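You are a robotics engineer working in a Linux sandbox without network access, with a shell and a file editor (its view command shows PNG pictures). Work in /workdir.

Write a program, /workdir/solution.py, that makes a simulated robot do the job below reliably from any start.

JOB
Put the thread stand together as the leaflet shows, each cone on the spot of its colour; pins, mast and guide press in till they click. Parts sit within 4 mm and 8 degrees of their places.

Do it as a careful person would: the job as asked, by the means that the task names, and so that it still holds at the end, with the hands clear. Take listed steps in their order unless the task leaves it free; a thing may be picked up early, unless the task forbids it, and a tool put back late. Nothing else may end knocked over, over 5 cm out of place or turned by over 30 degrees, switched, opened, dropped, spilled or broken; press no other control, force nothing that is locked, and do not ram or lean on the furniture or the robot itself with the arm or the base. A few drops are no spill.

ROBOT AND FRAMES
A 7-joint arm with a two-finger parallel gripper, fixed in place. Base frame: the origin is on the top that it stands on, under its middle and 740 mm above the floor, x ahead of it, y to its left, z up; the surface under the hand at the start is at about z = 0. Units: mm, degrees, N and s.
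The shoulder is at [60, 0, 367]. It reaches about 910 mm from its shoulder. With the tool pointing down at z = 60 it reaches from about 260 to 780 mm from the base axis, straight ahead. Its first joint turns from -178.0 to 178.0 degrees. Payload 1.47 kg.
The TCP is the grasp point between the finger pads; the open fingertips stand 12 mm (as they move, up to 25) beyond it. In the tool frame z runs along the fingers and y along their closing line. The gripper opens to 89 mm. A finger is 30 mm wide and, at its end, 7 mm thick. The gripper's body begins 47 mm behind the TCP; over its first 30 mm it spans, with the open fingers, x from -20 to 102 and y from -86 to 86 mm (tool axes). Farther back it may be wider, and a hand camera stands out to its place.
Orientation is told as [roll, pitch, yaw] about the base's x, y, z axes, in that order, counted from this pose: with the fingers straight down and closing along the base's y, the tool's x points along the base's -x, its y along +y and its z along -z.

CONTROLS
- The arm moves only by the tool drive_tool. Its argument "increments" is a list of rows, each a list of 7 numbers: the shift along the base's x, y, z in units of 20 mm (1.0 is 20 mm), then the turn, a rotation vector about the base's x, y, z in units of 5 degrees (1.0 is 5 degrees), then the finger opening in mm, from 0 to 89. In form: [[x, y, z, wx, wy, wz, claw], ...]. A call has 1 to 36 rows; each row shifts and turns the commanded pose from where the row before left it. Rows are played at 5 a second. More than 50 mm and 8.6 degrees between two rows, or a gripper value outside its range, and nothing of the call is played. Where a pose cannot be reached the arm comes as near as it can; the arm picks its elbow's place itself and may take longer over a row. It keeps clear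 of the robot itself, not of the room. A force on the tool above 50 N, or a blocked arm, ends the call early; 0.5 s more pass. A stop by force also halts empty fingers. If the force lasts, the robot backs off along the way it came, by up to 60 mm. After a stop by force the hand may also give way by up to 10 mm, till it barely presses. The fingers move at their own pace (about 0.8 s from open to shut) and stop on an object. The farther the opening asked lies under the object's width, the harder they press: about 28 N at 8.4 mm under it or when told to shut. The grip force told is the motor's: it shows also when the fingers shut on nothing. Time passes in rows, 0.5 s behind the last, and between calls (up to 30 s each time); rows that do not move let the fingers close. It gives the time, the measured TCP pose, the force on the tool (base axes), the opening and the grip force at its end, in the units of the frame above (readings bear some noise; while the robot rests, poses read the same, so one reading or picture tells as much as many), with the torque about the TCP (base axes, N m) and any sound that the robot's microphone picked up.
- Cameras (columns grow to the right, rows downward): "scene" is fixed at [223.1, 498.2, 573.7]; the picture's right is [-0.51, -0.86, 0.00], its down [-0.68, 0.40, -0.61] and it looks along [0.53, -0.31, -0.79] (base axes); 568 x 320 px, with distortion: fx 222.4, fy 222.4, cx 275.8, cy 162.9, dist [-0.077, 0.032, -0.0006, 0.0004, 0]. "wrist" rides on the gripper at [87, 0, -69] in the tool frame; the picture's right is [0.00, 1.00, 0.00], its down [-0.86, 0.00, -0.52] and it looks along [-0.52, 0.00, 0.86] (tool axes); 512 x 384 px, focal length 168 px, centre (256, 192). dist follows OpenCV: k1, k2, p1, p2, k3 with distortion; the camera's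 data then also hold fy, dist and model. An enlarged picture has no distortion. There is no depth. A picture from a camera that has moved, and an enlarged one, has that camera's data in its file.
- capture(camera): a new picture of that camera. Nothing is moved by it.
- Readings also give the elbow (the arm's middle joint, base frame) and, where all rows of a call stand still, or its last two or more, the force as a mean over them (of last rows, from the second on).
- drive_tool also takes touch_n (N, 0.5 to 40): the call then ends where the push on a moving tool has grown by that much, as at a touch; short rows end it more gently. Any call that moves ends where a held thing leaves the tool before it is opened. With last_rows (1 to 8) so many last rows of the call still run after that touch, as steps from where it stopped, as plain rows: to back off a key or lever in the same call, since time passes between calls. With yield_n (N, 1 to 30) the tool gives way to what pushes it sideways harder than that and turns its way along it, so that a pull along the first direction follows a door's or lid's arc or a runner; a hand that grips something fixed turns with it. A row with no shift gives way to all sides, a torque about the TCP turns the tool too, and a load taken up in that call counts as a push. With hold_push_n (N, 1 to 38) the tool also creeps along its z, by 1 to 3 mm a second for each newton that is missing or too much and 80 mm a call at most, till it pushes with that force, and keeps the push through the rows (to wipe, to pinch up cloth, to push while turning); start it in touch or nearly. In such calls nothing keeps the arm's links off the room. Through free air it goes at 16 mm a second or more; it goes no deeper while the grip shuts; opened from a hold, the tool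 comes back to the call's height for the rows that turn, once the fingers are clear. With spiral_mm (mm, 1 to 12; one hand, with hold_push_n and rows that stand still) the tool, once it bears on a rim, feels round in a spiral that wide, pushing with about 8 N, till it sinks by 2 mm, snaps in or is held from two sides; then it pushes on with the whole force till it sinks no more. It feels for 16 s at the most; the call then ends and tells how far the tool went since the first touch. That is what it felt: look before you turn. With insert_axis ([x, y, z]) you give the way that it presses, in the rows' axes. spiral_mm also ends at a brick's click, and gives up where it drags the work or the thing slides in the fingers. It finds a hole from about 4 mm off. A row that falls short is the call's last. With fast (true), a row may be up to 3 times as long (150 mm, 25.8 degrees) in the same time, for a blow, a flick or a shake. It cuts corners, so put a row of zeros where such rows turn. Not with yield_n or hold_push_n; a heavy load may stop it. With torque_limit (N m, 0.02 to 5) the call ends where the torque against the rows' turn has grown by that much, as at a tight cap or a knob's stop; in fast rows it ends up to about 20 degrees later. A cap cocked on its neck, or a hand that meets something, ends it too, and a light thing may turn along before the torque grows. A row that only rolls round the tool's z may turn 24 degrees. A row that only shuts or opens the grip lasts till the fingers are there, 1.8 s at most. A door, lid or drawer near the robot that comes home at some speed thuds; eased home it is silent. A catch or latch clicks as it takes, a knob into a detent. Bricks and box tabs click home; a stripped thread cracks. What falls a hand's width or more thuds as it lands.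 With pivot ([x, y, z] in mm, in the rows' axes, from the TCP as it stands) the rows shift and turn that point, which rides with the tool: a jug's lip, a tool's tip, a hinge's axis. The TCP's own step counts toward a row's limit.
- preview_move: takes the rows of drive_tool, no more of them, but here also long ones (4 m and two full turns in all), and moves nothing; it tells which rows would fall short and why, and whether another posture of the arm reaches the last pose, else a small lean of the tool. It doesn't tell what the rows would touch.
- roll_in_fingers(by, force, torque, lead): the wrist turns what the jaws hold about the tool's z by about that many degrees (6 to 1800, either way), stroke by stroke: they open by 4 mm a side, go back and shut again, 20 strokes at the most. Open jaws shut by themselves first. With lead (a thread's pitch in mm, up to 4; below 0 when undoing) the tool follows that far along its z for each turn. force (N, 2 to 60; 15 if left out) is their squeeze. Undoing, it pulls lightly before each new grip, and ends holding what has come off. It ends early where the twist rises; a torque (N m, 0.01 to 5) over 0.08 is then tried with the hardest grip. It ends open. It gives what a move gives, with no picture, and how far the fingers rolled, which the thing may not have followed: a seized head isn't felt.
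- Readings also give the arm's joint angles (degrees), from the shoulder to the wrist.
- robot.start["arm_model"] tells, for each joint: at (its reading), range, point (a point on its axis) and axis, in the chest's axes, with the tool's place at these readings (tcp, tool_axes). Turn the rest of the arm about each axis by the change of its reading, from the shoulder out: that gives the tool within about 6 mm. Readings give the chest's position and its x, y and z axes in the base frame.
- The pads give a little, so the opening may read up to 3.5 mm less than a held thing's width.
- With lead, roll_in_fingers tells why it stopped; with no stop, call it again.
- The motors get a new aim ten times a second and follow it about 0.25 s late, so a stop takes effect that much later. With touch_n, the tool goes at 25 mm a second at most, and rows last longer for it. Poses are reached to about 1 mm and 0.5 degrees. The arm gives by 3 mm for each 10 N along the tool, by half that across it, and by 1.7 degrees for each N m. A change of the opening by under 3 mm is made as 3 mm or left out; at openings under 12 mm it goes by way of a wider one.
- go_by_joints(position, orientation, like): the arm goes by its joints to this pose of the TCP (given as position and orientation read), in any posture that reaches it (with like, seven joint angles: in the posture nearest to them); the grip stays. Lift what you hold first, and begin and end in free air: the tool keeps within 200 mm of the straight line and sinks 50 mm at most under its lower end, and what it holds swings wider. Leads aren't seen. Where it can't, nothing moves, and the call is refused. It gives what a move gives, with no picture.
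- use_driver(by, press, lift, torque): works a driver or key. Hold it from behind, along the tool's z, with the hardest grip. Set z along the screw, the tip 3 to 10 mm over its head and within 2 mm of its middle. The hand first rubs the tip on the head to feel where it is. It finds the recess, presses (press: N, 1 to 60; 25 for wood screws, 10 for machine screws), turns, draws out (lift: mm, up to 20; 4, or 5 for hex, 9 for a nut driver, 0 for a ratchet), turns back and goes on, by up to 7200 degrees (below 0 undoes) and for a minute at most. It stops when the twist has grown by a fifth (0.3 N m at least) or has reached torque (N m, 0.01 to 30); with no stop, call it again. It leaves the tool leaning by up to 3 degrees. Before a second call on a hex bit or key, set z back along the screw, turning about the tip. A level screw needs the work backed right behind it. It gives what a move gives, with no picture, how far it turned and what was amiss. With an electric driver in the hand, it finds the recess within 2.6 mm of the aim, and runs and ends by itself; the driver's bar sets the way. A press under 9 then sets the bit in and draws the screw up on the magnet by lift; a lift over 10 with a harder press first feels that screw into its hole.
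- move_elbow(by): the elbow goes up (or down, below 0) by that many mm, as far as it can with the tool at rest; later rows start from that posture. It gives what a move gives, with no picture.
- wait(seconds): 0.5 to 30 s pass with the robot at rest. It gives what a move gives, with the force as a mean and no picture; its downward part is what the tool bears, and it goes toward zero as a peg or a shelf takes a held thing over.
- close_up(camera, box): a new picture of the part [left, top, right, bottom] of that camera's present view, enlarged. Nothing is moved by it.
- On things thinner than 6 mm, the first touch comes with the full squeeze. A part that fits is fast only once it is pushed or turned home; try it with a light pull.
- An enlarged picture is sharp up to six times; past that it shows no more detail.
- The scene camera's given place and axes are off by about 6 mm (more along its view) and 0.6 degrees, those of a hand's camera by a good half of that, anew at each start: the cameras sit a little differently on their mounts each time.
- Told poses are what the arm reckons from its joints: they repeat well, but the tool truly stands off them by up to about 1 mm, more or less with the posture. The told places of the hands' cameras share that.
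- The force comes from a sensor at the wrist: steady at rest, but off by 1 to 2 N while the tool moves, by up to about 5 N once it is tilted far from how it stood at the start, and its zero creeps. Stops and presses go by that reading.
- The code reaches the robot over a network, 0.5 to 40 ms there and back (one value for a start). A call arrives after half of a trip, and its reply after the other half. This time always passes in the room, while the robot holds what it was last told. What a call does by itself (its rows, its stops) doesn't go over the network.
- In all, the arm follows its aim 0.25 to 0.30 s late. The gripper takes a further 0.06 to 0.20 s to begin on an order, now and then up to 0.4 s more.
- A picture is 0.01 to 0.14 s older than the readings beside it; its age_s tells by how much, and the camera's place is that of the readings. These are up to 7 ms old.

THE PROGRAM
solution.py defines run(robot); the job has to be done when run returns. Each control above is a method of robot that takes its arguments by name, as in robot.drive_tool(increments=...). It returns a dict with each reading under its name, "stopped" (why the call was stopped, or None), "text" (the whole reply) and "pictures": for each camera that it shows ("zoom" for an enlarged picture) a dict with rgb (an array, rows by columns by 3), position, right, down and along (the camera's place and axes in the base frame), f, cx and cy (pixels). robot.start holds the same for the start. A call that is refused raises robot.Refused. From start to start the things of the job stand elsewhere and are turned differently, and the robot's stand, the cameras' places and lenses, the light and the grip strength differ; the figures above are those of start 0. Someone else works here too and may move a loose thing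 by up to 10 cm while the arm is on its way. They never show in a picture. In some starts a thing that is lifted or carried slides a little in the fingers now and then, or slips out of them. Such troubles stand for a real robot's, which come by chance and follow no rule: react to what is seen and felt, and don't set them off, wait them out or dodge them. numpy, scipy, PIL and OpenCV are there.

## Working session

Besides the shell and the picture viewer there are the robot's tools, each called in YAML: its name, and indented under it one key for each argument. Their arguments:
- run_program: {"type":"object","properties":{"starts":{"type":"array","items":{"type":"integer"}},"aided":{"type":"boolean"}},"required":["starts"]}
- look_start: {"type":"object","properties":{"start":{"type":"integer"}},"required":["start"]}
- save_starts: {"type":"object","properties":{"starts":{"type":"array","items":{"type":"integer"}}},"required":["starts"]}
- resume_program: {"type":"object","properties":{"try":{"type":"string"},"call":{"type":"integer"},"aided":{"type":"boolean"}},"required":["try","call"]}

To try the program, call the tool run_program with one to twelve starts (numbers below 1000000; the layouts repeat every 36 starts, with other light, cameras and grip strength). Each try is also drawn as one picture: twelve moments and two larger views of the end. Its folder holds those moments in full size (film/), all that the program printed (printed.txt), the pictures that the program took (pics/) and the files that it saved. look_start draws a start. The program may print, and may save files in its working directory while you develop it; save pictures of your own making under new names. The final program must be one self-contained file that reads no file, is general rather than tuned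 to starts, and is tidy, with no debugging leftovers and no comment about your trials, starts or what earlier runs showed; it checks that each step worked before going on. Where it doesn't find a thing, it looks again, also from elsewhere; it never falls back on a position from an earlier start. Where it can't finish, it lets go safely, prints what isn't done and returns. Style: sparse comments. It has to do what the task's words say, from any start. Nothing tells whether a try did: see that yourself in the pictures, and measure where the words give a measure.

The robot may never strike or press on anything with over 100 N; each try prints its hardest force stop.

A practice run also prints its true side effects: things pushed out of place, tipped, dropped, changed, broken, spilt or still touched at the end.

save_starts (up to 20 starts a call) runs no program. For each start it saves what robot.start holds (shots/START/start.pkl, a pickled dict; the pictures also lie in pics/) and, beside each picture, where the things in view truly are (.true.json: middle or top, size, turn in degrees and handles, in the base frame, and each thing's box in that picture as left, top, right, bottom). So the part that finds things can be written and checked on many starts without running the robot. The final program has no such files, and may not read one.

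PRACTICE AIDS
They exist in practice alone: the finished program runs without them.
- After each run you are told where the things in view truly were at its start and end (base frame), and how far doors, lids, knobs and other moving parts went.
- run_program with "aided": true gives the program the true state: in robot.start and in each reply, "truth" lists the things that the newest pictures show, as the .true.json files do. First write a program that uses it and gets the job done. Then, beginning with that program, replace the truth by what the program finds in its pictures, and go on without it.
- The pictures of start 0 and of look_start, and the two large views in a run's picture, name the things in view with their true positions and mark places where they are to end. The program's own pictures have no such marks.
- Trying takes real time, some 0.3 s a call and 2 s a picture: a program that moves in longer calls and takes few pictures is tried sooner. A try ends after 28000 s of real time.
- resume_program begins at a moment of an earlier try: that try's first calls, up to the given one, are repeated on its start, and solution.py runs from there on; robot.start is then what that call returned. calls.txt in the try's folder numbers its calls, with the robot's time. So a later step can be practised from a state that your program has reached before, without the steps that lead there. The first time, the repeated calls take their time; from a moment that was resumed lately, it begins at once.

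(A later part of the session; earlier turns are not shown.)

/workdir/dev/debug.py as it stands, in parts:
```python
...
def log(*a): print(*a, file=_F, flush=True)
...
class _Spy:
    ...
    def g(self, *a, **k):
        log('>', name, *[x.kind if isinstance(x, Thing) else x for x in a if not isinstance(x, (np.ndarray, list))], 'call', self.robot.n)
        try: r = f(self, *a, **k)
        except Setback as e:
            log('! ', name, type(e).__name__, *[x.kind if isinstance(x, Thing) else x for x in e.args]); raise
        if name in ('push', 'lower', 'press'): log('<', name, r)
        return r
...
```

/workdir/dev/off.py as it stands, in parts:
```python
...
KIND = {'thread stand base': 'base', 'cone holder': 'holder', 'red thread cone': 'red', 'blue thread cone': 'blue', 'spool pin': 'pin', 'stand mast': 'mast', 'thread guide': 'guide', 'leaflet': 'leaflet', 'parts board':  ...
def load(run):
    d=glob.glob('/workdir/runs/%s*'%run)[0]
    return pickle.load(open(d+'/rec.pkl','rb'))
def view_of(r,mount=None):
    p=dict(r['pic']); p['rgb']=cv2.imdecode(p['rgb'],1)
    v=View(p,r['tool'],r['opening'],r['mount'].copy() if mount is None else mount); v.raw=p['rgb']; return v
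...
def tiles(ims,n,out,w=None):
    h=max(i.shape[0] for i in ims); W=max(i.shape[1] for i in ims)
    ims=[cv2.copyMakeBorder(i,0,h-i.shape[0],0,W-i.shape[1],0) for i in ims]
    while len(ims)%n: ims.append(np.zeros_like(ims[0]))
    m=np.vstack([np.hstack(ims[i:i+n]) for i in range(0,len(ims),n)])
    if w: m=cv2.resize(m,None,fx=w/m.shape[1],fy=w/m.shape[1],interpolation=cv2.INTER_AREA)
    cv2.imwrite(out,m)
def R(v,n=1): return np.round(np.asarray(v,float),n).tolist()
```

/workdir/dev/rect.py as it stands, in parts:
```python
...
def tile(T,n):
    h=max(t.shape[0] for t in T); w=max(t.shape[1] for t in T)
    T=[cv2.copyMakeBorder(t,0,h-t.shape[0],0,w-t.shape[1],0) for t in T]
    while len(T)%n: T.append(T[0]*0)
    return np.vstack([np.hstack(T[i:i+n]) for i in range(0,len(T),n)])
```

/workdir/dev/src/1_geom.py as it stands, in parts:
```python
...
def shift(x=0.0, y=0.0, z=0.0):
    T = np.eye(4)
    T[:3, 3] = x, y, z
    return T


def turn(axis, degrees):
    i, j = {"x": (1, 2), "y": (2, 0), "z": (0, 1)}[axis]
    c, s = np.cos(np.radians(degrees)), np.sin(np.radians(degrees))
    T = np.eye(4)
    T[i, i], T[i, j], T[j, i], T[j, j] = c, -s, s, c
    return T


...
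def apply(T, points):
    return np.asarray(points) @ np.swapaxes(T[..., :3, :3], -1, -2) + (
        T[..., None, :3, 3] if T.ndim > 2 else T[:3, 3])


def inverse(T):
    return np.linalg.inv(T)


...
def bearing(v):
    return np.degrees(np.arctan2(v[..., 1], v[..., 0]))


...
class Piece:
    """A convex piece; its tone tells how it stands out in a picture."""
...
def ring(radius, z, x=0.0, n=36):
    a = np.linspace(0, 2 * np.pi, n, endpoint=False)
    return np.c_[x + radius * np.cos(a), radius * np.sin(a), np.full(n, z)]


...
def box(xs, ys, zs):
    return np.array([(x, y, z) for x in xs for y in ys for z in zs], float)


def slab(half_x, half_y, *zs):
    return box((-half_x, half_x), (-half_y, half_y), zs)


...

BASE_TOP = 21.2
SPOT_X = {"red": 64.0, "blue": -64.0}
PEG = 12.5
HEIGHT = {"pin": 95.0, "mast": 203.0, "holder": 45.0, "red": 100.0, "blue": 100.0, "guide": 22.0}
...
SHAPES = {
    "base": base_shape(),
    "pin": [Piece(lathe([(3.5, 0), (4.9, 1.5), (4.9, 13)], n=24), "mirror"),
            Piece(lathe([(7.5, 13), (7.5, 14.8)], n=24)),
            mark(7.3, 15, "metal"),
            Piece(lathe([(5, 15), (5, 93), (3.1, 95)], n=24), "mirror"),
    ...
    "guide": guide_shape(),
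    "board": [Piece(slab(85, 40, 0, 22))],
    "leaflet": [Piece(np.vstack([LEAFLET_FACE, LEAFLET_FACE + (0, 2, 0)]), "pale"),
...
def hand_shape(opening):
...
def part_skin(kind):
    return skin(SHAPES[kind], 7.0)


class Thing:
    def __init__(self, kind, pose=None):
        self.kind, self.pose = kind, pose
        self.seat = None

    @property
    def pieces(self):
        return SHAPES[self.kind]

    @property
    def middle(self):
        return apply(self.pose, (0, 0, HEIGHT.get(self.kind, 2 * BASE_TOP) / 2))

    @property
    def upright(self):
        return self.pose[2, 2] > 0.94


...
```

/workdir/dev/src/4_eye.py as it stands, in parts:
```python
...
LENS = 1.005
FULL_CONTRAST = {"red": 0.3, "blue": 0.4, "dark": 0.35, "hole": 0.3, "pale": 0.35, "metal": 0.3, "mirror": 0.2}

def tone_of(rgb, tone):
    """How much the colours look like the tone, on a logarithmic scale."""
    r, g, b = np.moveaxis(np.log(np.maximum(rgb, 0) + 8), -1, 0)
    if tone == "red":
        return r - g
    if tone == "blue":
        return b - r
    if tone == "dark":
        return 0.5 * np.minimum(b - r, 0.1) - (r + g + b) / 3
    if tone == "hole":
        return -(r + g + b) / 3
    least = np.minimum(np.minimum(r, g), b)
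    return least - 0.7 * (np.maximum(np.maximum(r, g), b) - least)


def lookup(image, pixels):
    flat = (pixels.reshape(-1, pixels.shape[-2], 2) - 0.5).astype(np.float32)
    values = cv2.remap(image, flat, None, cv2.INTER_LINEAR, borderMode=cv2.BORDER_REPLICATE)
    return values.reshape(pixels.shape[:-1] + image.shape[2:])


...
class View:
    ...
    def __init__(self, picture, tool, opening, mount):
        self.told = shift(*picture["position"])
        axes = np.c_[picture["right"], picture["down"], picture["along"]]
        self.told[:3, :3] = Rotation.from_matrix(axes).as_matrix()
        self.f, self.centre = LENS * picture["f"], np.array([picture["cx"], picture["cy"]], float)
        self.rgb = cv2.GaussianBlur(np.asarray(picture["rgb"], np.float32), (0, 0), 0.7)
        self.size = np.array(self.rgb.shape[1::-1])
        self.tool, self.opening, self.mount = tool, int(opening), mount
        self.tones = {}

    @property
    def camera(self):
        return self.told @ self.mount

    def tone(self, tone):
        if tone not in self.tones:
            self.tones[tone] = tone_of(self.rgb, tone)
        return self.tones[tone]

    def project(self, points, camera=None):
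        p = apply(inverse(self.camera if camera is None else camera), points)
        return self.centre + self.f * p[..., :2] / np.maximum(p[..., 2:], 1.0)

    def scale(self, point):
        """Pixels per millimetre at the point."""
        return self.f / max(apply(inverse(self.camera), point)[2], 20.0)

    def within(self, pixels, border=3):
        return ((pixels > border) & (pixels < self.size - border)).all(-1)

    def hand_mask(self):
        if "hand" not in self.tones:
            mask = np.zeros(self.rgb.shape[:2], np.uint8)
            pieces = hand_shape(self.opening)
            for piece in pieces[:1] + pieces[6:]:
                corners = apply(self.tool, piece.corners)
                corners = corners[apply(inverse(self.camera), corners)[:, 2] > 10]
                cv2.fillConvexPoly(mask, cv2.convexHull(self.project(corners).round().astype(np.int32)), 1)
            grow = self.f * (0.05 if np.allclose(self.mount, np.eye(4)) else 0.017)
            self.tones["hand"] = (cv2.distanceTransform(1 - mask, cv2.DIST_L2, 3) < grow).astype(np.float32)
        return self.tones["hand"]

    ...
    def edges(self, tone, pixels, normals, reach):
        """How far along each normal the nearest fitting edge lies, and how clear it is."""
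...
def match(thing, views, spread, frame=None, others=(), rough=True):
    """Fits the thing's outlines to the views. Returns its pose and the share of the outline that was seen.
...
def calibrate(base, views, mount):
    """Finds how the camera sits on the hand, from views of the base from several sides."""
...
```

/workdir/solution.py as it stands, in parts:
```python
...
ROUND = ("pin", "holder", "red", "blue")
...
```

View /workdir/dev/a.png

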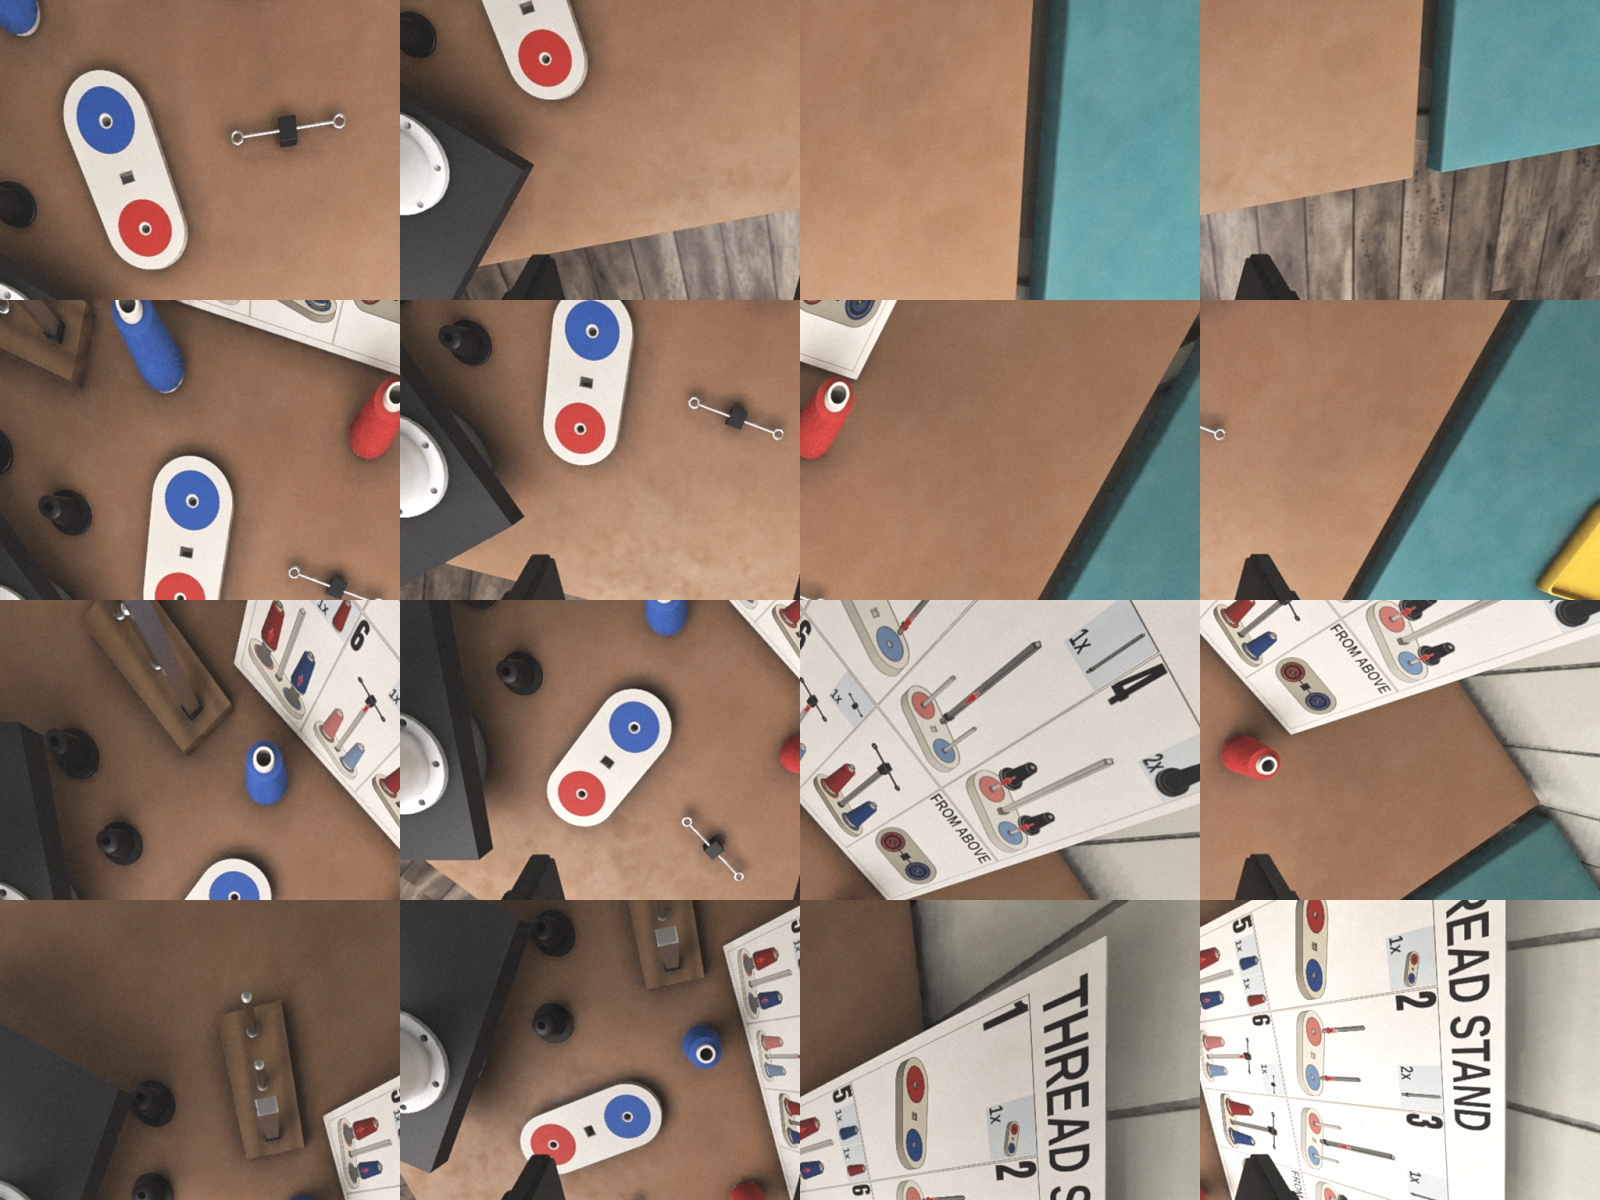

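```bash
cd /workdir; export OMP_NUM_THREADS=1 OPENBLAS_NUM_THREADS=1
cat > dev/src/5_find.py <<'E'


# ---------------------------------------------------------------- finding

CELL = 3.0
BOARD_X = {"pin": (-60.0, 0.0), "mast": (60.0,)}
BOARD_TOP = 22.0


def axis_points(*heights):
    return box((0,), (0,), heights)


def leaflet_points(xs, ups):
    return np.array([(x, 0.51 * up, max(up, 0)) for x in xs for up in ups])


# Per kind: a tone, how wide its patches are at most (0: any width, below 0: the tone is absent), points in them.
SIGNS = {
    "leaflet": [("pale", 0, leaflet_points(range(-200, 201, 50), (9,))),
                ("pale", -1, leaflet_points(range(-200, 201, 50), (-24,))),
                ("pale", 0, leaflet_points((-200, 200), (24, 48))),
                ("pale", -1, leaflet_points((-222, 222), (24, 48)))],
    "base": [*[(colour, 90, ring(22, BASE_TOP, x, 6)) for colour, x in SPOT_X.items()],
             ("pale", 130, box((0,), (-40, -22, 22, 40), (BASE_TOP,)))],
    "board": [("wood", 110, box((-75, -30, 30, 75), (-28, 28), (BOARD_TOP,)))],
    "holder": [("dark", 75, axis_points(12, 24, 36)), ("dark", 75, ring(22, 2, n=8))],
    "guide": [("dark", 45, box((-5, 5), (-6, 6), (12,))),
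              ("pale", 14, box((-57, -44, -31, -20, 20, 31, 44, 57), (0,), (17.4,)))],
    "pin": [("new", 22, axis_points(*range(4, 95, 11)))],
    "mast": [("new", 36, axis_points(*range(26, 203, 19))), ("dark", 24, axis_points(16))],
    **{colour: [(colour, 75, axis_points(12, 30, 48, 66, 84)), (colour, 75, ring(16, 12, n=4))] for colour in SPOT_X},
}
# How a thing may rest, as turns about its y and x axes; the first is how it stands.
RESTS = {"pin": [(tilt, 0) for tilt in (92, 78, 104)],
         "mast": [(tilt, 0) for tilt in (90, 82, 98)],
         "holder": [(0, 0), (111, 0), (180, 0)],
         "red": [(0, 0), (95.5, 0), (180, 0)],
         "blue": [(0, 0), (95.5, 0), (180, 0)],
         "guide": [(0, 0), (0, 90), (0, 180)]}


def standing_out(view, tone, width, scale):
    """A picture of how clearly, from 0 to 1, each pixel belongs to a patch of the tone."""
    if tone == "new":
        pale = standing_out(view, "pale", width, scale)
        return pale if view.before is None else (pale + view.novelty()) / 2
    values = view.tone(tone)
    if width <= 0:
        return values * (1 if width == 0 else -1)
    smooth = cv2.GaussianBlur(values, (0, 0), max(0.5, width * scale / 40))
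    size = int(width * scale) | 1
    ground = cv2.morphologyEx(smooth, cv2.MORPH_OPEN, np.ones((size, size), np.uint8), borderType=cv2.BORDER_REFLECT)
    return np.clip((smooth - ground) / FULL_CONTRAST[tone] - 0.3, 0, 1)


class Chart:
    """What the views show at each place of a level field, at any height."""

    def __init__(self, views, known, middle=(330, 0), reach=(660, 860)):
        self.views, self.known = views, known
        self.corner = np.subtract(middle[:2], reach)
        self.size = tuple(int(2 * r / CELL) for r in reach)
        self.masks, self.pictures, self.layers = {}, {}, {}

    def mask(self, view, tone, height):
        """Pixels that the hand or known things fill, unless the sought thing may lie on them."""
        key = (view, tone, height >= BASE_TOP)
        if key not in self.masks:
            mask = (view.hand_mask() < 0.5).astype(np.uint8)
            for thing in self.known:
                for piece in thing.pieces:
                    if height < BASE_TOP or thing.kind not in ("base", "board") or piece.tone == tone:
                        view.paint(mask, apply(thing.pose, piece.corners), 0)
            self.masks[key] = cv2.erode(mask, np.ones((5, 5), np.uint8)).astype(np.float32)
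        return self.masks[key]

    def layer(self, tone, width, height):
        key = (tone, width, height)
        if key not in self.layers:
            total, count = np.zeros((2, *self.size[::-1]), np.float32)
            plane = np.array([[CELL, 0, self.corner[0]], [0, CELL, self.corner[1]], [0, 0, height], [0, 0, 1]])
            for view in self.views:
                if (view, tone, width) not in self.pictures:
                    self.pictures[view, tone, width] = standing_out(view, tone, width, view.f / view.camera[2, 3])
                lens = np.array([[view.f, 0, view.centre[0] - 0.5], [0, view.f, view.centre[1] - 0.5], [0, 0, 1]])
                H = lens @ inverse(view.camera)[:3] @ plane
                ahead = np.add.outer(H[2, 1] * np.arange(self.size[1]), H[2, 0] * np.arange(self.size[0])) > 30 - H[2, 2]
                mask = self.mask(view, tone, height)
                sums = cv2.warpPerspective(np.dstack([self.pictures[view, tone, width] * mask, mask]), H, self.size,
                                           flags=cv2.INTER_LINEAR | cv2.WARP_INVERSE_MAP)
                total += sums[..., 0] * ahead
                count += sums[..., 1] * ahead
            self.layers[key] = total / (count + 0.7) if width > 0 else np.where(count > 0.5, total / (count + 1e-6), np.nan)
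        return self.layers[key]
E
echo
```

```text
(no output)
```

```bash
cd /workdir; export OMP_NUM_THREADS=1 OPENBLAS_NUM_THREADS=1
cat > dev/src/5_find.py <<'E'


# ---------------------------------------------------------------- finding

CELL = 3.0
BOARD_TOP = 22.0
BOARD_SEATS = (("pin", -60.0), ("pin", 0.0), ("mast", 60.0))


def axis_points(*heights):
    return box((0,), (0,), heights)


def leaflet_points(xs, ups):
    return np.array([(x, 0.51 * up, max(up, 0)) for x in xs for up in ups])


# Per kind: a tone, how wide its patches are at most (0: any width; -1: it is absent), and points in them.
SIGNS = {
    "leaflet": [("pale", 0, leaflet_points(range(-200, 201, 50), (9,))),
                ("pale", -1, leaflet_points(range(-200, 201, 50), (-24,))),
                ("pale", 0, leaflet_points((-200, 200), (24, 48))),
                ("pale", -1, leaflet_points((-222, 222), (24, 48)))],
    "base": [*[(colour, 90, ring(22, BASE_TOP, x, 6)) for colour, x in SPOT_X.items()],
             ("pale", 130, box((0,), (-40, -22, 22, 40), (BASE_TOP,)))],
    "board": [("wood", 110, box((-75, -30, 30, 75), (-28, 28), (BOARD_TOP,)))],
    "holder": [("dark", 75, axis_points(12, 24, 36)), ("dark", 75, ring(22, 2, n=8))],
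    "guide": [("dark", 45, box((-5, 5), (-6, 6), (12,))),
              ("pale", 14, box((-57, -44, -31, -20, 20, 31, 44, 57), (0,), (17.4,)))],
    "pin": [("new", 22, axis_points(*range(4, 95, 11)))],
    "mast": [("new", 36, axis_points(*range(26, 203, 19))), ("dark", 24, axis_points(16))],
    **{colour: [(colour, 75, axis_points(12, 30, 48, 66, 84)), (colour, 75, ring(16, 12, n=4))] for colour in SPOT_X},
}
# How a thing may rest: turns about its y and its x axis.
RESTS = {"pin": [(92, 0), (78, 0), (104, 0)],
         "mast": [(90, 0), (83, 0), (97, 0)],
         "holder": [(0, 0), (111, 0), (180, 0)],
         "red": [(0, 0), (95.5, 0), (180, 0)],
         "blue": [(0, 0), (95.5, 0), (180, 0)],
         "guide": [(0, 0), (0, 90), (0, 180)]}


def resting(kind, pose, level=0.0):
    """The pose, moved up or down till the thing touches the level."""
    return shift(z=level - apply(pose, part_skin(kind))[:, 2].min()) @ pose


class Chart:
    """What the views show at each place of a level field, at any height."""

    def __init__(self, views, known, middle=(330, 0), reach=(660, 860)):
        self.views, self.known = views, known
        self.corner = np.subtract(middle[:2], reach)
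        self.size = tuple(int(2 * r / CELL) for r in reach)
        self.pictures, self.layers = {}, {}

    def standing_out(self, view, tone, width):
        """How clearly, from 0 to 1, each pixel belongs to a patch of the tone."""
        if tone == "new":
            pale = self.standing_out(view, "pale", width)
            return pale if view.before is None else (pale + view.novelty()) / 2
        if width <= 0:
            usual = np.median([other.tone(tone)[::16, ::16] for other in self.views])
            level = np.clip(2 * (view.tone(tone) - usual) - 0.7, 0, 1)
            return level if width == 0 else 1 - level
        size = int(width * view.f / view.camera[2, 3]) | 1
        smooth = cv2.GaussianBlur(view.tone(tone), (0, 0), max(0.5, size / 40))
        ground = cv2.morphologyEx(smooth, cv2.MORPH_OPEN, np.ones((size, size), np.uint8), borderType=cv2.BORDER_REFLECT)
        return np.clip((smooth - ground) / FULL_CONTRAST[tone] - 0.3, 0, 1)

    def picture(self, view, tone, width, raised):
        """The patches and the free pixels: those that neither the hand nor a known thing fills."""
        key = (view, tone, width, raised)
        if key not in self.pictures:
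            free = (view.hand_mask() < 0.5).astype(np.uint8)
            for thing in self.known:
                for piece in thing.pieces:
                    if not raised or thing.kind not in ("base", "board") or piece.tone == tone:
                        view.paint(free, apply(thing.pose, piece.corners), 0)
            free = cv2.erode(free, np.ones((5, 5), np.uint8))
            self.pictures[key] = np.dstack([self.standing_out(view, tone, width) * free, free]).astype(np.float32)
        return self.pictures[key]

    def layer(self, tone, width, height):
        if (tone, width, height) not in self.layers:
            sums = np.zeros((*self.size[::-1], 2), np.float32)
            plane = np.array([[CELL, 0, self.corner[0]], [0, CELL, self.corner[1]], [0, 0, height], [0, 0, 1]])
            for view in self.views:
                lens = np.array([[view.f, 0, view.centre[0] - 0.5], [0, view.f, view.centre[1] - 0.5], [0, 0, 1]])
                sums += cv2.warpPerspective(self.picture(view, tone, width, height > BASE_TOP),
                                            lens @ inverse(view.camera)[:3] @ plane, self.size,
                                            flags=cv2.INTER_LINEAR | cv2.WARP_INVERSE_MAP)
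            self.layers[tone, width, height] = sums[..., 0] / (sums[..., 1] + 0.7)
        return self.layers[tone, width, height]

    def scores(self, signs, pose):
        """How well the signs show, for the pose shifted to each place."""
        total = 0
        for tone, width, points in signs:
            some = 0
            for x, y, z in apply(pose, points):
                some = some + np.roll(self.layer(tone, width, 4 * round(z / 4)), (-round(y / CELL), -round(x / CELL)), (0, 1))
            total = total + np.sqrt(some / len(points))
        return (total / len(signs)) ** 2

    def peaks(self, signs, rest, count):
        """The best few poses, with their scores, for a thing that rests like this."""
        points = apply(rest, np.vstack([sign[2] for sign in signs]))
        rest = shift(*-points[:, :2].mean(0)) @ rest
        span = np.ptp(points[:, :2], axis=0).max()
        yaws = np.linspace(0, 360, int(span / 2) if span > 50 else 1, endpoint=False)
        best, best_yaw = np.zeros((2, *self.size[::-1]), np.float32)
        for yaw in yaws:
            scores = self.scores(signs, turn("z", yaw) @ rest)
            best_yaw[scores > best] = yaw
            best = np.maximum(best, scores)
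        best = cv2.GaussianBlur(best, (0, 0), 1.0)
        found = []
        for _ in range(count):
            j, i = np.unravel_index(best.argmax(), best.shape)
            found.append((best[j, i], shift(*self.corner + CELL * np.array([i, j])) @ turn("z", best_yaw[j, i]) @ rest))
            cv2.circle(best, (int(i), int(j)), int(max(40, span / 3) / CELL), 0, -1)
        return found
E
python3 - <<'E'
import re
p='/workdir/dev/src/4_eye.py'; s=open(p).read()
s=s.replace('''"metal": 0.3, "mirror": 0.2}''','''"wood": 0.15,
                 "metal": 0.3, "mirror": 0.2}''')
s=s.replace('''    if tone == "dark":''','''    if tone == "wood":
        return 2 * g - r - b
    if tone == "dark":''')
s=s.replace('''        self.tones = {}

    @property''','''        self.tones, self.before = {}, None

    @property''')
s=s.replace('''    def hand_mask(self):
        if "hand" not in self.tones:
            mask = np.zeros(self.rgb.shape[:2], np.uint8)
            pieces = hand_shape(self.opening)
            for piece in pieces[:1] + pieces[6:]:
                corners = apply(self.tool, piece.corners)
                corners = corners[apply(inverse(self.camera), corners)[:, 2] > 10]
                cv2.fillConvexPoly(mask, cv2.convexHull(self.project(corners).round().astype(np.int32)), 1)
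''','''    def paint(self, image, corners, value):
        corners = corners[apply(inverse(self.camera), corners)[:, 2] > 10]
        if len(corners) > 2:
            pixels = np.clip(self.project(corners) - 0.5, -30000, 30000).round().astype(np.int32)
            cv2.fillConvexPoly(image, cv2.convexHull(pixels), value)

    def novelty(self):
        """How much each pixel differs from the earlier picture from this place."""
        grid = np.dstack(np.meshgrid(*map(np.arange, self.size))) + 0.5
        rays = np.dstack([(grid - self.centre) / self.f, np.ones(grid.shape[:2])]) @ self.camera[:3, :3].T
        ground = self.camera[:3, 3] + rays * self.camera[2, 3] / np.maximum(-rays[..., 2:], 0.05)
        old, new = np.log(lookup(self.before.rgb, self.before.project(ground)) + 8), np.log(self.rgb + 8)
        old += np.median(new - old, axis=(0, 1))
        near = np.ones((3, 3), np.uint8)
        change = np.maximum(new - cv2.dilate(old, near), cv2.erode(old, near) - new).max(2)
        return np.clip(5 * change - 0.3, 0, 1)

    def hand_mask(self):
        if "hand" not in self.tones:
            mask = np.zeros(self.rgb.shape[:2], np.uint8)
            pieces = hand_shape(self.opening)
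            for piece in pieces[:1] + pieces[6:]:
                self.paint(mask, apply(self.tool, piece.corners), 1)
''')
open(p,'w').write(s)
p='/workdir/dev/src/1_geom.py'; s=open(p).read()
s=s.replace('''"board": [Piece(slab(85, 40, 0, 22))]''','''"board": [Piece(slab(85, 40, 0, 22), "wood")]''')
open(p,'w').write(s)
E
cat > dev/t7.py <<'E'
exec(open('/workdir/dev/off.py').read())
import time
rec=load(sys.argv[1]); mount=np.eye(4)
views=[view_of(r,mount) for r in rec[:36]]
tr={}
for r in rec[:36]:
    for t in r['truth']: tr[(t['name'],tuple(t['centre']))]=t
known=[Thing('stand',np.eye(4))]
ims=[]
for kind in ('leaflet','base','board','red','holder','guide'):
    t0=time.time(); ch=Chart(views,known)
    pk=ch.peaks(SIGNS[kind],np.eye(4),4)
    print(kind,'%.1fs'%(time.time()-t0),[(round(float(s),2),R(p[:2,3],0),round(bearing(p[:3,0]))) for s,p in pk],'true',[(t['centre'][:2],t['yaw']) for t in tr.values() if KIND.get(t['name'])==kind])
    for k in list(ch.layers)[:1]: ims.append((np.clip(ch.layers[k],0,1)*255).astype(np.uint8).T[::-1,::-1])
    known.append(Thing(kind,pk[0][1]))
    if kind=='leaflet': known.append(Thing('wall',pk[0][1]))
tiles(ims,3,'/workdir/dev/a.png')
E
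python3 dev/t7.py 011_start13
```

```text
leaflet 1.6s [(0.8, [502.0, 167.0], -44), (0.62, [530.0, 415.0], -151), (0.62, [404.0, 40.0], -161), (0.61, [309.0, 161.0], -112)] true [([566.0, 237.0], -44.0)]
base 0.9s [(0.9, [297.0, -17.0], -130), (0.52, [276.0, 37.0], 176), (0.52, [231.0, 1.0], -71), (0.43, [360.0, 55.0], 59)] true [([297.0, -15.0], 50.0)]
board 0.3s [(0.37, [906.0, -647.0], 82), (0.33, [933.0, -695.0], 130), (0.31, [858.0, -644.0], 144), (0.3, [948.0, -623.0], 58)] true [([259.0, 305.0], -51.0)]
red 0.6s [(0.78, [570.0, -5.0], 0), (0.42, [609.0, -8.0], 0), (0.31, [426.0, 208.0], 0), (0.22, [447.0, 175.0], 0)] true [([578.0, -5.0], 173.0)]
holder 0.6s [(0.85, [186.0, 106.0], 0), (0.83, [141.0, 217.0], 0), (0.77, [408.0, 217.0], 0), (0.71, [594.0, 40.0], 0)] true [([180.0, 108.0], 9.0), ([136.0, 219.0], 168.0)]
guide 0.4s [(0.62, [456.0, -164.0], 133), (0.38, [408.0, 178.0], -32), (0.33, [-252.0, -185.0], -133), (0.33, [405.0, 217.0], 107)] true [([456.0, -157.0], 132.0)]
```

View /workdir/dev/a.png

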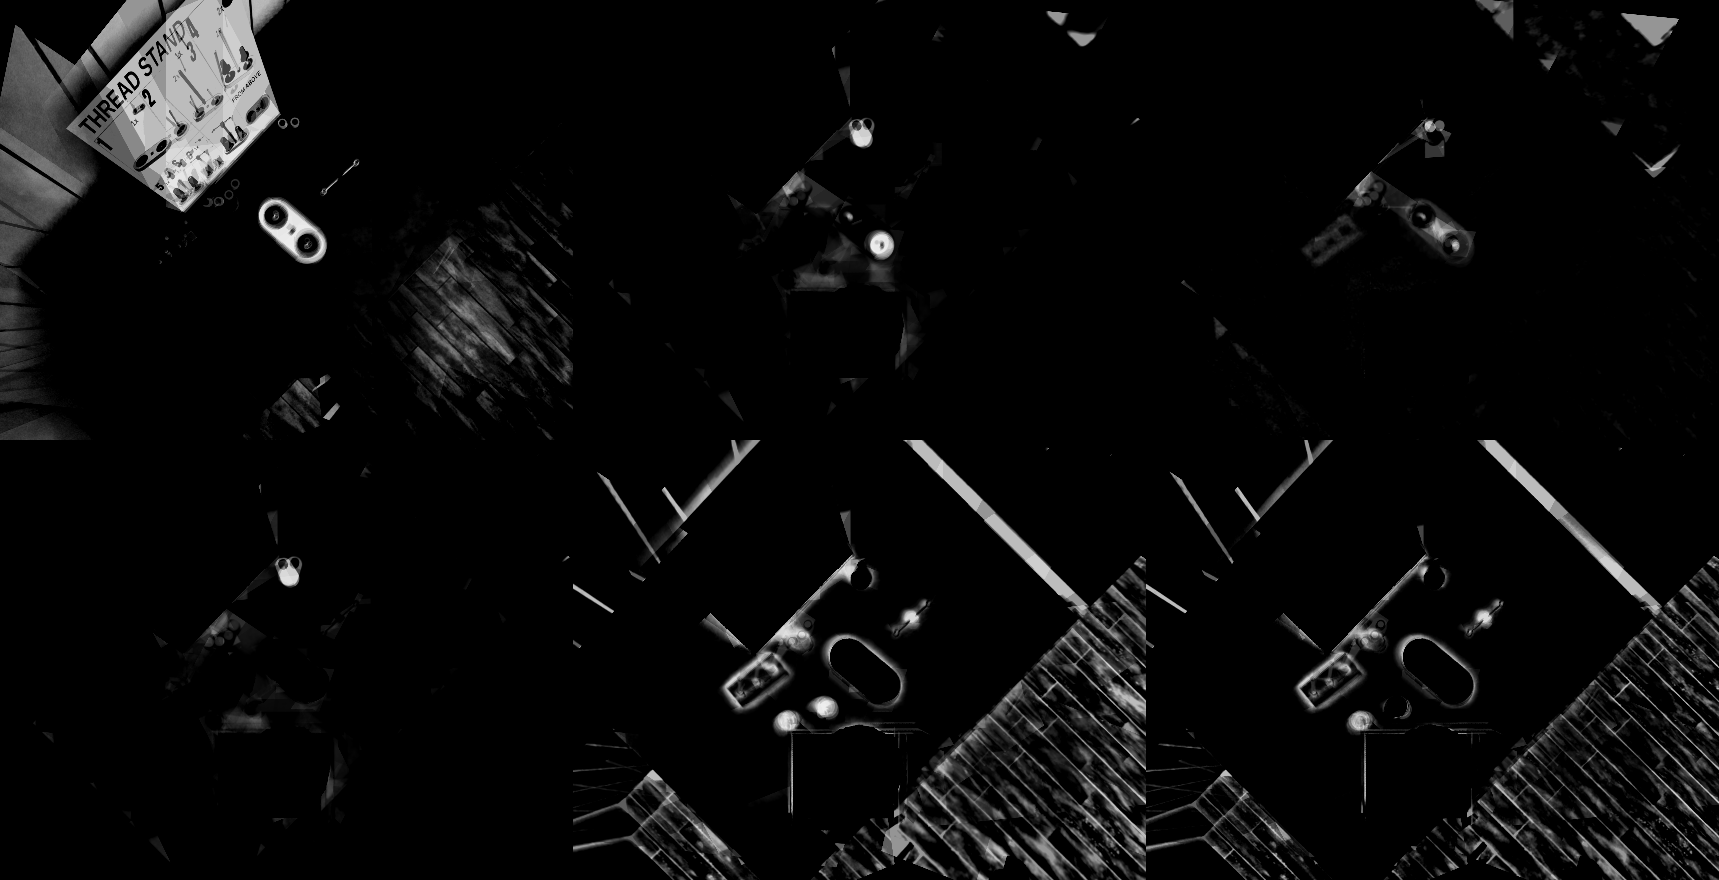

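```bash
cd /workdir; export OMP_NUM_THREADS=1 OPENBLAS_NUM_THREADS=1
cat > dev/t8.py <<'E'
exec(open('/workdir/dev/off.py').read())
ims=[]
for run in sys.argv[1:]:
    rec=load(run); mount=rec[-1]['mount']
    things={k:p for k,p in rec[40]['things']}
    B=things['board']; views=[view_of(r,mount) for r in rec[:36]]
    c=apply(B,(0,0,60))
    vs=sorted([v for v in views if v.within(v.project(c),60)],key=lambda v:-v.scale(c))[:2]
    for v in vs:
        p=v.project(c).astype(int); im=cv2.copyMakeBorder(v.raw[...,::-1],200,200,200,200,0)[p[1]+80:p[1]+320,p[0]+80:p[0]+320]
        ims.append(im)
    v=vs[0]
    f=lambda P:R(np.log(lookup(v.rgb,v.project(apply(B,P)))+8).mean(0),2)
    b=f(box((-75,-30,30),(-28,28),(22,))); t=f(box((-75,0,75),(-70,70),(0,)))
    print(run,'board',b,'table',t,'g-b',R(b[1]-b[2]-t[1]+t[2],2),'r-g',R(b[0]-b[1]-t[0]+t[1],2))
tiles(ims,6,'/workdir/dev/a.png')
E
python3 dev/t8.py 009_start3 010_start0 010_start1 010_start2 010_start4 010_start5 010_start6 011_start7 011_start8
```

```text
009_start3 board [4.67, 4.48, 4.32] table [4.78, 4.53, 4.37] g-b 0.0 r-g -0.06
010_start0 board [4.71, 4.52, 4.34] table [4.62, 4.41, 4.22] g-b -0.01 r-g -0.02
010_start1 board [4.75, 4.45, 4.17] table [4.85, 4.53, 4.29] g-b 0.04 r-g -0.02
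010_start2 board [4.57, 4.31, 4.03] table [4.71, 4.49, 4.29] g-b 0.08 r-g 0.04
010_start4 board [4.72, 4.53, 4.3] table [4.72, 4.46, 4.24] g-b 0.01 r-g -0.07
010_start5 board [4.43, 4.24, 4.05] table [4.36, 4.16, 4.0] g-b 0.03 r-g -0.01
010_start6 board [4.47, 4.3, 4.12] table [4.48, 4.29, 4.12] g-b 0.01 r-g -0.02
011_start7 board [4.86, 4.62, 4.37] table [4.94, 4.7, 4.51] g-b 0.06 r-g 0.0
011_start8 board [5.04, 4.78, 4.49] table [5.11, 4.81, 4.54] g-b 0.02 r-g -0.04
```

View /workdir/dev/a.png

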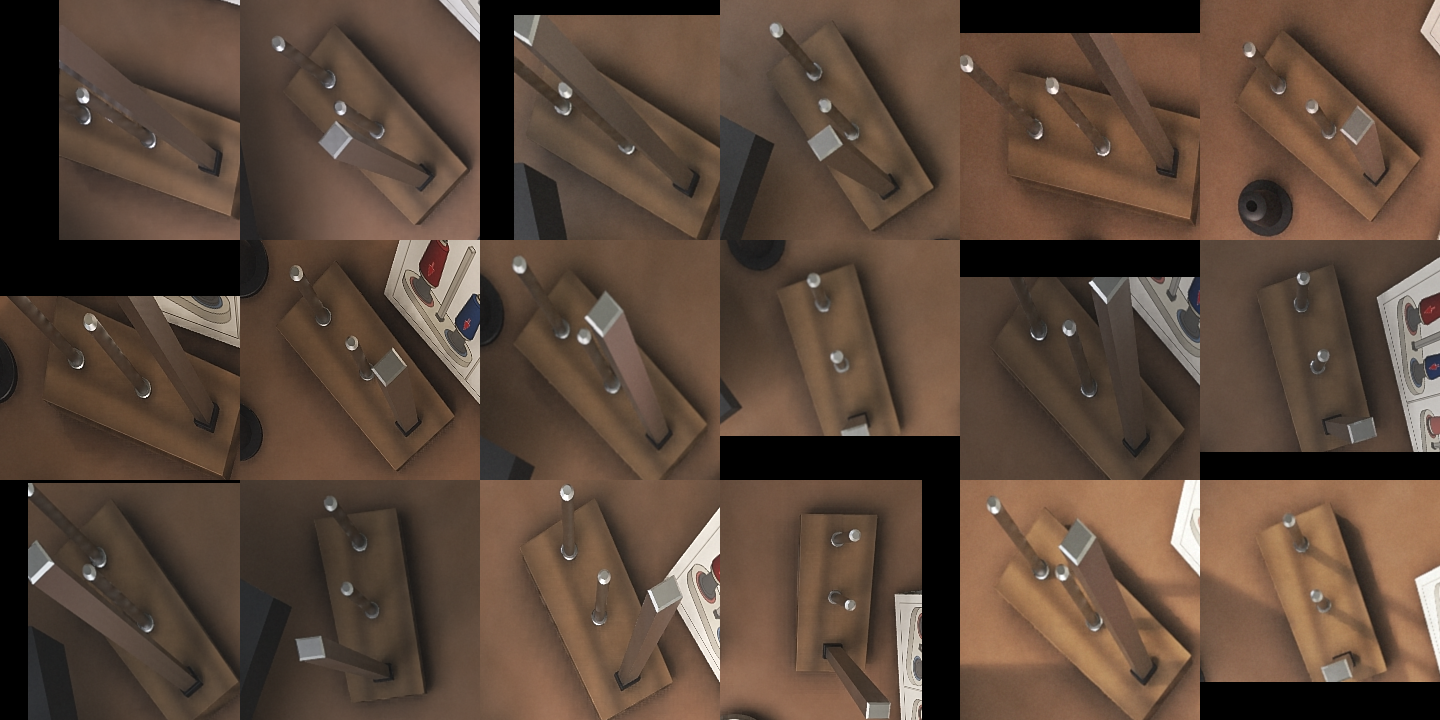

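```bash
cd /workdir; export OMP_NUM_THREADS=1 OPENBLAS_NUM_THREADS=1
python3 - <<'E'
p='/workdir/dev/src/4_eye.py'; s=open(p).read()
s=s.replace('''"wood": 0.15,
                 "metal"''','"metal"')
s=s.replace('''    if tone == "wood":
        return 2 * g - r - b
''','')
open(p,'w').write(s)
p='/workdir/dev/src/1_geom.py'; s=open(p).read()
s=s.replace('''Piece(slab(85, 40, 0, 22), "wood")''','''Piece(slab(85, 40, 0, BOARD_TOP), "mirror")''')
s=s.replace('''BASE_TOP = 21.2
''','''BASE_TOP = 21.2
BOARD_TOP = 22.0
''')
s=s.replace('''class Thing:
    def __init__(self, kind, pose=None):
        self.kind, self.pose = kind, pose
        self.seat = None

    @property
    def pieces(self):
        return SHAPES[self.kind]
''','''class Thing:
    """Its pose is None while it is lost. A part that sits in a carrier has its seat there."""

    def __init__(self, kind, pose=None, riders=()):
        self.kind, self.pose, self.was = kind, pose, None
        self.carrier = self.seat = None
        self.pieces = SHAPES[kind] + [Piece(apply(rider.seat, piece.corners), piece.tone, piece.solid)
                                      for rider in riders for piece in rider.pieces]
''')
open(p,'w').write(s)
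p='/workdir/dev/src/5_find.py'; s=open(p).read()
s=s.replace('''BOARD_TOP = 22.0
''','')
s=s.replace('''    "board": [("wood", 110, box((-75, -30, 30, 75), (-28, 28), (BOARD_TOP,)))],
''','''    "board": [("pale", 22, box((-60,), (0,), (24, 104, 104))), ("pale", 22, box((0,), (0,), (24, 104, 104))),
              ("pale", 45, box((60,), (0,), (212,)))],
''')
s=s.replace("/ FULL_CONTRAST[tone] - 0.3, 0, 1)","/ FULL_CONTRAST[tone] / 2 - 0.15, 0, 1)")
s+='''

def views_of(thing, views, count=6):
    """The views that show the thing largest."""
    showing = [view for view in views if view.within(view.project(thing.middle), -10)]
    return sorted(showing, key=lambda view: -view.scale(thing.middle))[:count]


def candidates(kind, chart, rests, riders=(), count=4):
    """Places where the thing may be, each with how sure that is, best first."""
    peaks = [peak for rest in rests for peak in chart.peaks(SIGNS[kind], rest, count)]
    peaks.sort(key=lambda peak: -peak[0])
    found = []
    for score, pose in peaks[:count + 2 * len(rests) - 2]:
        if score > 0.5 * peaks[0][0]:
            thing = Thing(kind, pose, riders)
            spread = (5, 5, 0, 0, 0, 0 if kind in ROUND else 3) if thing.upright else (4, 4, 4, 5, 5, 5)
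            pose, seen = match(thing, views_of(thing, chart.views), spread, others=chart.known)
            found.append((seen, score, pose))
    return sorted(found, key=lambda one: -one[0] * one[1] ** 0.5)
'''
open(p,'w').write(s)
E
cat > dev/t7.py <<'E'
exec(open('/workdir/dev/off.py').read())
import time
for run in sys.argv[1:]:
    rec=load(run); mount=np.eye(4)
    views=[view_of(r,mount) for r in rec[:36]]
    tr={}
    for r in rec[:36]:
        for t in r['truth']: tr[(t['name'],tuple(t['centre']))]=t
    known=[Thing('stand',np.eye(4))]
    t0=time.time(); out=[]
    for kind in ('leaflet','base','red','blue','board','holder','holder','guide'):
        riders=[]
        if kind=='board':
            for k,x in BOARD_SEATS: r=Thing(k); r.seat=shift(x,0,9); riders.append(r)
        c=candidates(kind,Chart(views,known),[np.eye(4)],riders)
        th=Thing(kind,c[0][2],riders); known.append(th)
        if kind=='leaflet': known.append(Thing('wall',th.pose))
        if kind=='base':
            calibrate(th,views_of(th,views,20),mount)
            for v in views: v.tones.pop('hand',None)
            known[1].pose=match(known[1],views_of(known[1],views,12),(4,4,0,0,0,1))[0]; known[2].pose=known[1].pose
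        m=apply(th.pose,(0,96.5,0)) if kind=='leaflet' else th.middle
        T=[t for t in tr.values() if KIND.get(t['name'])==kind]
        e=min([np.linalg.norm(m[:2]-t['centre'][:2]) for t in T]+[999])
        out.append('%s %.2f/%.2f e%.0f%s'%(kind[:3],c[0][0],c[0][1],e,' (%.2f/%.2f)'%c[1][:2] if len(c)>1 else ''))
    print(run[4:],'%.0fs'%(time.time()-t0),' | '.join(out),flush=True)
E
(python3 dev/t7.py 009_start3 010_start0 010_start1 010_start2 010_start4 010_start5 010_start6 > dev/o1.txt 2>&1 & python3 dev/t7.py 011_start7 011_start8 011_start9 011_start10 011_start11 011_start12 011_start13 011_start33 > dev/o2.txt 2>&1; wait); cat dev/o1.txt dev/o2.txt
```

```text
start3 12s lea 0.40/0.83 e7 (0.16/0.62) | bas 0.48/0.89 e1 (0.29/0.65) | red 0.96/0.75 e2 | blu 0.97/0.88 e1 (0.08/0.51) | boa 0.63/0.59 e1 (0.26/0.43) | hol 0.99/0.90 e0 (0.98/0.88) | hol 0.98/0.88 e1 (0.12/0.50) | gui 0.90/0.60 e2
start0 12s lea 0.39/0.83 e2 (0.26/0.62) | bas 0.45/0.90 e1 (0.09/0.55) | red 0.93/0.70 e0 (0.07/0.49) | blu 1.00/0.85 e1 (0.09/0.48) | boa 0.54/0.58 e1 (0.16/0.37) | hol 0.99/0.84 e0 (0.99/0.84) | hol 0.99/0.84 e1 (0.20/0.51) | gui 0.95/0.65 e1
start1 12s lea 0.73/0.82 e3 (0.45/0.70) | bas 0.71/0.87 e2 (0.39/0.45) | red 0.97/0.67 e1 (0.06/0.39) | blu 0.98/0.74 e3 (0.99/0.63) | boa 0.51/0.57 e1 (0.19/0.43) | hol 0.97/0.88 e1 (0.97/0.86) | hol 0.97/0.86 e2 (0.14/0.53) | gui 0.92/0.61 e2 (0.16/0.31)
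start2 11s lea 0.69/0.79 e7 (0.35/0.62) | bas 0.60/0.90 e1 (0.09/0.48) | red 0.93/0.78 e1 (0.09/0.46) | blu 0.96/0.73 e1 (0.09/0.57) | boa 0.53/0.57 e0 (0.19/0.40) | hol 0.98/0.85 e0 (0.98/0.79) | hol 0.98/0.79 e0 (0.19/0.53) | gui 0.66/0.62 e1
start4 12s lea 0.42/0.80 e4 (0.43/0.66) | bas 0.78/0.87 e1 (0.45/0.47) | red 0.91/0.70 e0 (0.04/0.37) | blu 0.91/0.74 e1 (0.10/0.61) | boa 0.54/0.62 e1 (0.20/0.32) | hol 0.93/0.88 e1 (0.94/0.72) | hol 0.94/0.72 e2 (0.08/0.57) | gui 0.87/0.68 e1
start5 11s lea 0.46/0.82 e1 (0.15/0.61) | bas 0.95/0.86 e1 | red 0.98/0.75 e1 (0.06/0.41) | blu 0.98/0.74 e1 (0.11/0.60) | boa 0.51/0.58 e1 (0.19/0.51) | hol 0.99/0.84 e1 (0.98/0.84) | hol 0.98/0.84 e1 (0.18/0.48) | gui 0.71/0.66 e1
start6 11s lea 0.61/0.84 e8 (0.33/0.63) | bas 0.39/0.90 e1 (0.25/0.54) | red 0.95/0.70 e1 (0.07/0.47) | blu 0.98/0.80 e1 (0.02/0.47) | boa 0.48/0.63 e1 (0.21/0.40) | hol 0.99/0.84 e1 (0.99/0.68) | hol 0.99/0.68 e1 (0.12/0.50) | gui 0.85/0.64 e1
start7 13s lea 0.60/0.79 e1 (0.31/0.60) | bas 0.55/0.88 e1 (0.37/0.55) | red 0.94/0.69 e2 (0.15/0.48) | blu 0.97/0.75 e1 (0.06/0.53) | boa 0.53/0.59 e2 (0.16/0.44) | hol 0.98/0.80 e1 (0.99/0.73) | hol 0.99/0.73 e1 (0.18/0.60) | gui 0.88/0.60 e1 (0.24/0.35)
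start8 13s lea 0.46/0.83 e1 (0.37/0.63) | bas 0.56/0.90 e0 | red 0.93/0.60 e0 (0.06/0.32) | blu 0.99/0.84 e0 (0.05/0.50) | boa 0.46/0.56 e1 (0.21/0.35) | hol 0.99/0.86 e1 (0.98/0.79) | hol 0.98/0.79 e0 (0.12/0.50) | gui 0.92/0.63 e1
start9 12s lea 0.52/0.81 e5 (0.56/0.68) | bas 0.70/0.86 e0 (0.25/0.48) | red 0.95/0.68 e1 (0.08/0.41) | blu 0.99/0.80 e1 (0.05/0.44) | boa 0.51/0.59 e1 (0.18/0.43) | hol 0.99/0.88 e1 (1.00/0.87) | hol 1.00/0.87 e1 (0.12/0.52) | gui 0.87/0.52 e0 (0.33/0.27)
start10 12s lea 0.43/0.83 e3 (0.42/0.62) | bas 0.21/0.87 e1 (0.16/0.44) | red 0.84/0.64 e1 (0.10/0.51) | blu 0.91/0.73 e0 (0.11/0.57) | boa 0.52/0.56 e1 (0.22/0.43) | hol 0.98/0.85 e1 (0.98/0.83) | hol 0.98/0.83 e1 (0.13/0.52) | gui 0.84/0.59 e1 (0.18/0.35)
start11 13s lea 0.52/0.84 e3 (0.27/0.63) | bas 0.63/0.90 e0 (0.34/0.45) | red 0.95/0.69 e2 (0.10/0.51) | blu 0.99/0.75 e0 (0.09/0.45) | boa 0.46/0.59 e1 (0.14/0.53) | hol 1.00/0.85 e0 (0.96/0.83) | hol 0.96/0.83 e1 (0.14/0.58) | gui 0.82/0.66 e1 (0.11/0.34)
start12 12s lea 0.56/0.80 e5 (0.48/0.69) | bas 0.37/0.87 e2 (0.22/0.48) | red 0.95/0.74 e3 (0.04/0.50) | blu 0.96/0.83 e2 (0.14/0.46) | boa 0.52/0.59 e3 (0.19/0.51) | hol 0.98/0.89 e2 (0.97/0.88) | hol 0.97/0.88 e1 (0.13/0.56) | gui 0.84/0.62 e3
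start13 10s lea 0.51/0.80 e7 (0.19/0.62) | bas 0.28/0.89 e1 | red 0.97/0.76 e1 | blu 0.95/0.78 e1 | boa 0.54/0.56 e2 (0.16/0.37) | hol 0.99/0.76 e1 (0.85/0.57) | hol 0.85/0.57 e1 (0.15/0.58) | gui 0.87/0.66 e1
start33 9s lea 0.60/0.82 e3 (0.42/0.61) | bas 0.87/0.87 e2 | red 0.96/0.73 e2 (0.07/0.51) | blu 0.98/0.68 e2 (0.26/0.55) | boa 0.51/0.50 e2 (0.23/0.43) | hol 0.99/0.89 e2 (0.99/0.89) | hol 0.99/0.89 e2 (0.20/0.52) | gui 0.86/0.65 e2
```

```bash
cd /workdir; export OMP_NUM_THREADS=1 OPENBLAS_NUM_THREADS=1
cat > dev/t9.py <<'E'
exec(open('/workdir/dev/off.py').read())
from scipy.optimize import least_squares
D=[]
for run in '009_start3 010_start0 010_start2 010_start6 011_start9 011_start13 011_start12 011_start7'.split():
    rec=load(run); mount=rec[-1]['mount']; L={k:p for k,p in rec[40]['things']}['leaflet']
    views=[view_of(r,mount) for r in rec[:36]]
    D.append((L,views))
def corners(q): return np.array([(-q[0],q[1],q[2]),(q[0],q[1],q[2]),(q[0],q[3],q[4]),(-q[0],q[3],q[4])])
q=np.array([210,0,0,135,265.])
s=np.linspace(.03,.97,20)[:,None]
def pts(q): c=corners(q); return np.array([c[i]*(1-s)+c[(i+1)%4]*s for i in range(4)])
for reach in (14,8,4,3):
    obs=[]
    for L,views in D:
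        for v in views:
            P=apply(L,pts(q)); 
            if (apply(inverse(v.camera),P.reshape(-1,3))[:,2]<30).any(): continue
            at=v.project(P); mid=at.reshape(-1,2).mean(0)
            for i in range(4):
                d=at[i,-1]-at[i,0]; n=np.array([d[1],-d[0]])/np.linalg.norm(d); n*=np.sign(n@(at[i,0]-mid))
                k=np.flatnonzero(v.within(at[i],10))
                if len(k)<2: continue
                m,c=v.edges('pale',at[i,k],np.tile(n,(len(k),1)),reach); g=c>.7
                if g.any(): obs.append((L,v,i,k[g],n,at[i,k[g]]@n+m[g]))
    def res(q): P=pts(q); return np.concatenate([v.project(apply(L,P[i,k]))@n-y for L,v,i,k,n,y in obs])
    r=least_squares(res,q,loss='cauchy',f_scale=max(1,reach/4)); q=r.x
    print(R(q),len(r.fun),R(np.percentile(abs(r.fun),[50,80]),2),[sum(len(o[3]) for o in obs if o[2]==i) for i in range(4)])
E
python3 dev/t9.py
```

```text
[210.2, 0.1, 4.4, 145.7, 256.5] 1426 [0.7, 1.24] [672, 236, 60, 458]
[210.2, 0.0, 4.5, 146.3, 255.9] 1413 [0.69, 1.18] [667, 227, 59, 460]
[210.0, -0.0, 4.7, 146.5, 256.0] 1407 [0.62, 1.17] [666, 226, 53, 462]
[210.0, -0.1, 4.7, 146.6, 256.0] 1381 [0.59, 1.1] [666, 226, 45, 444]
```

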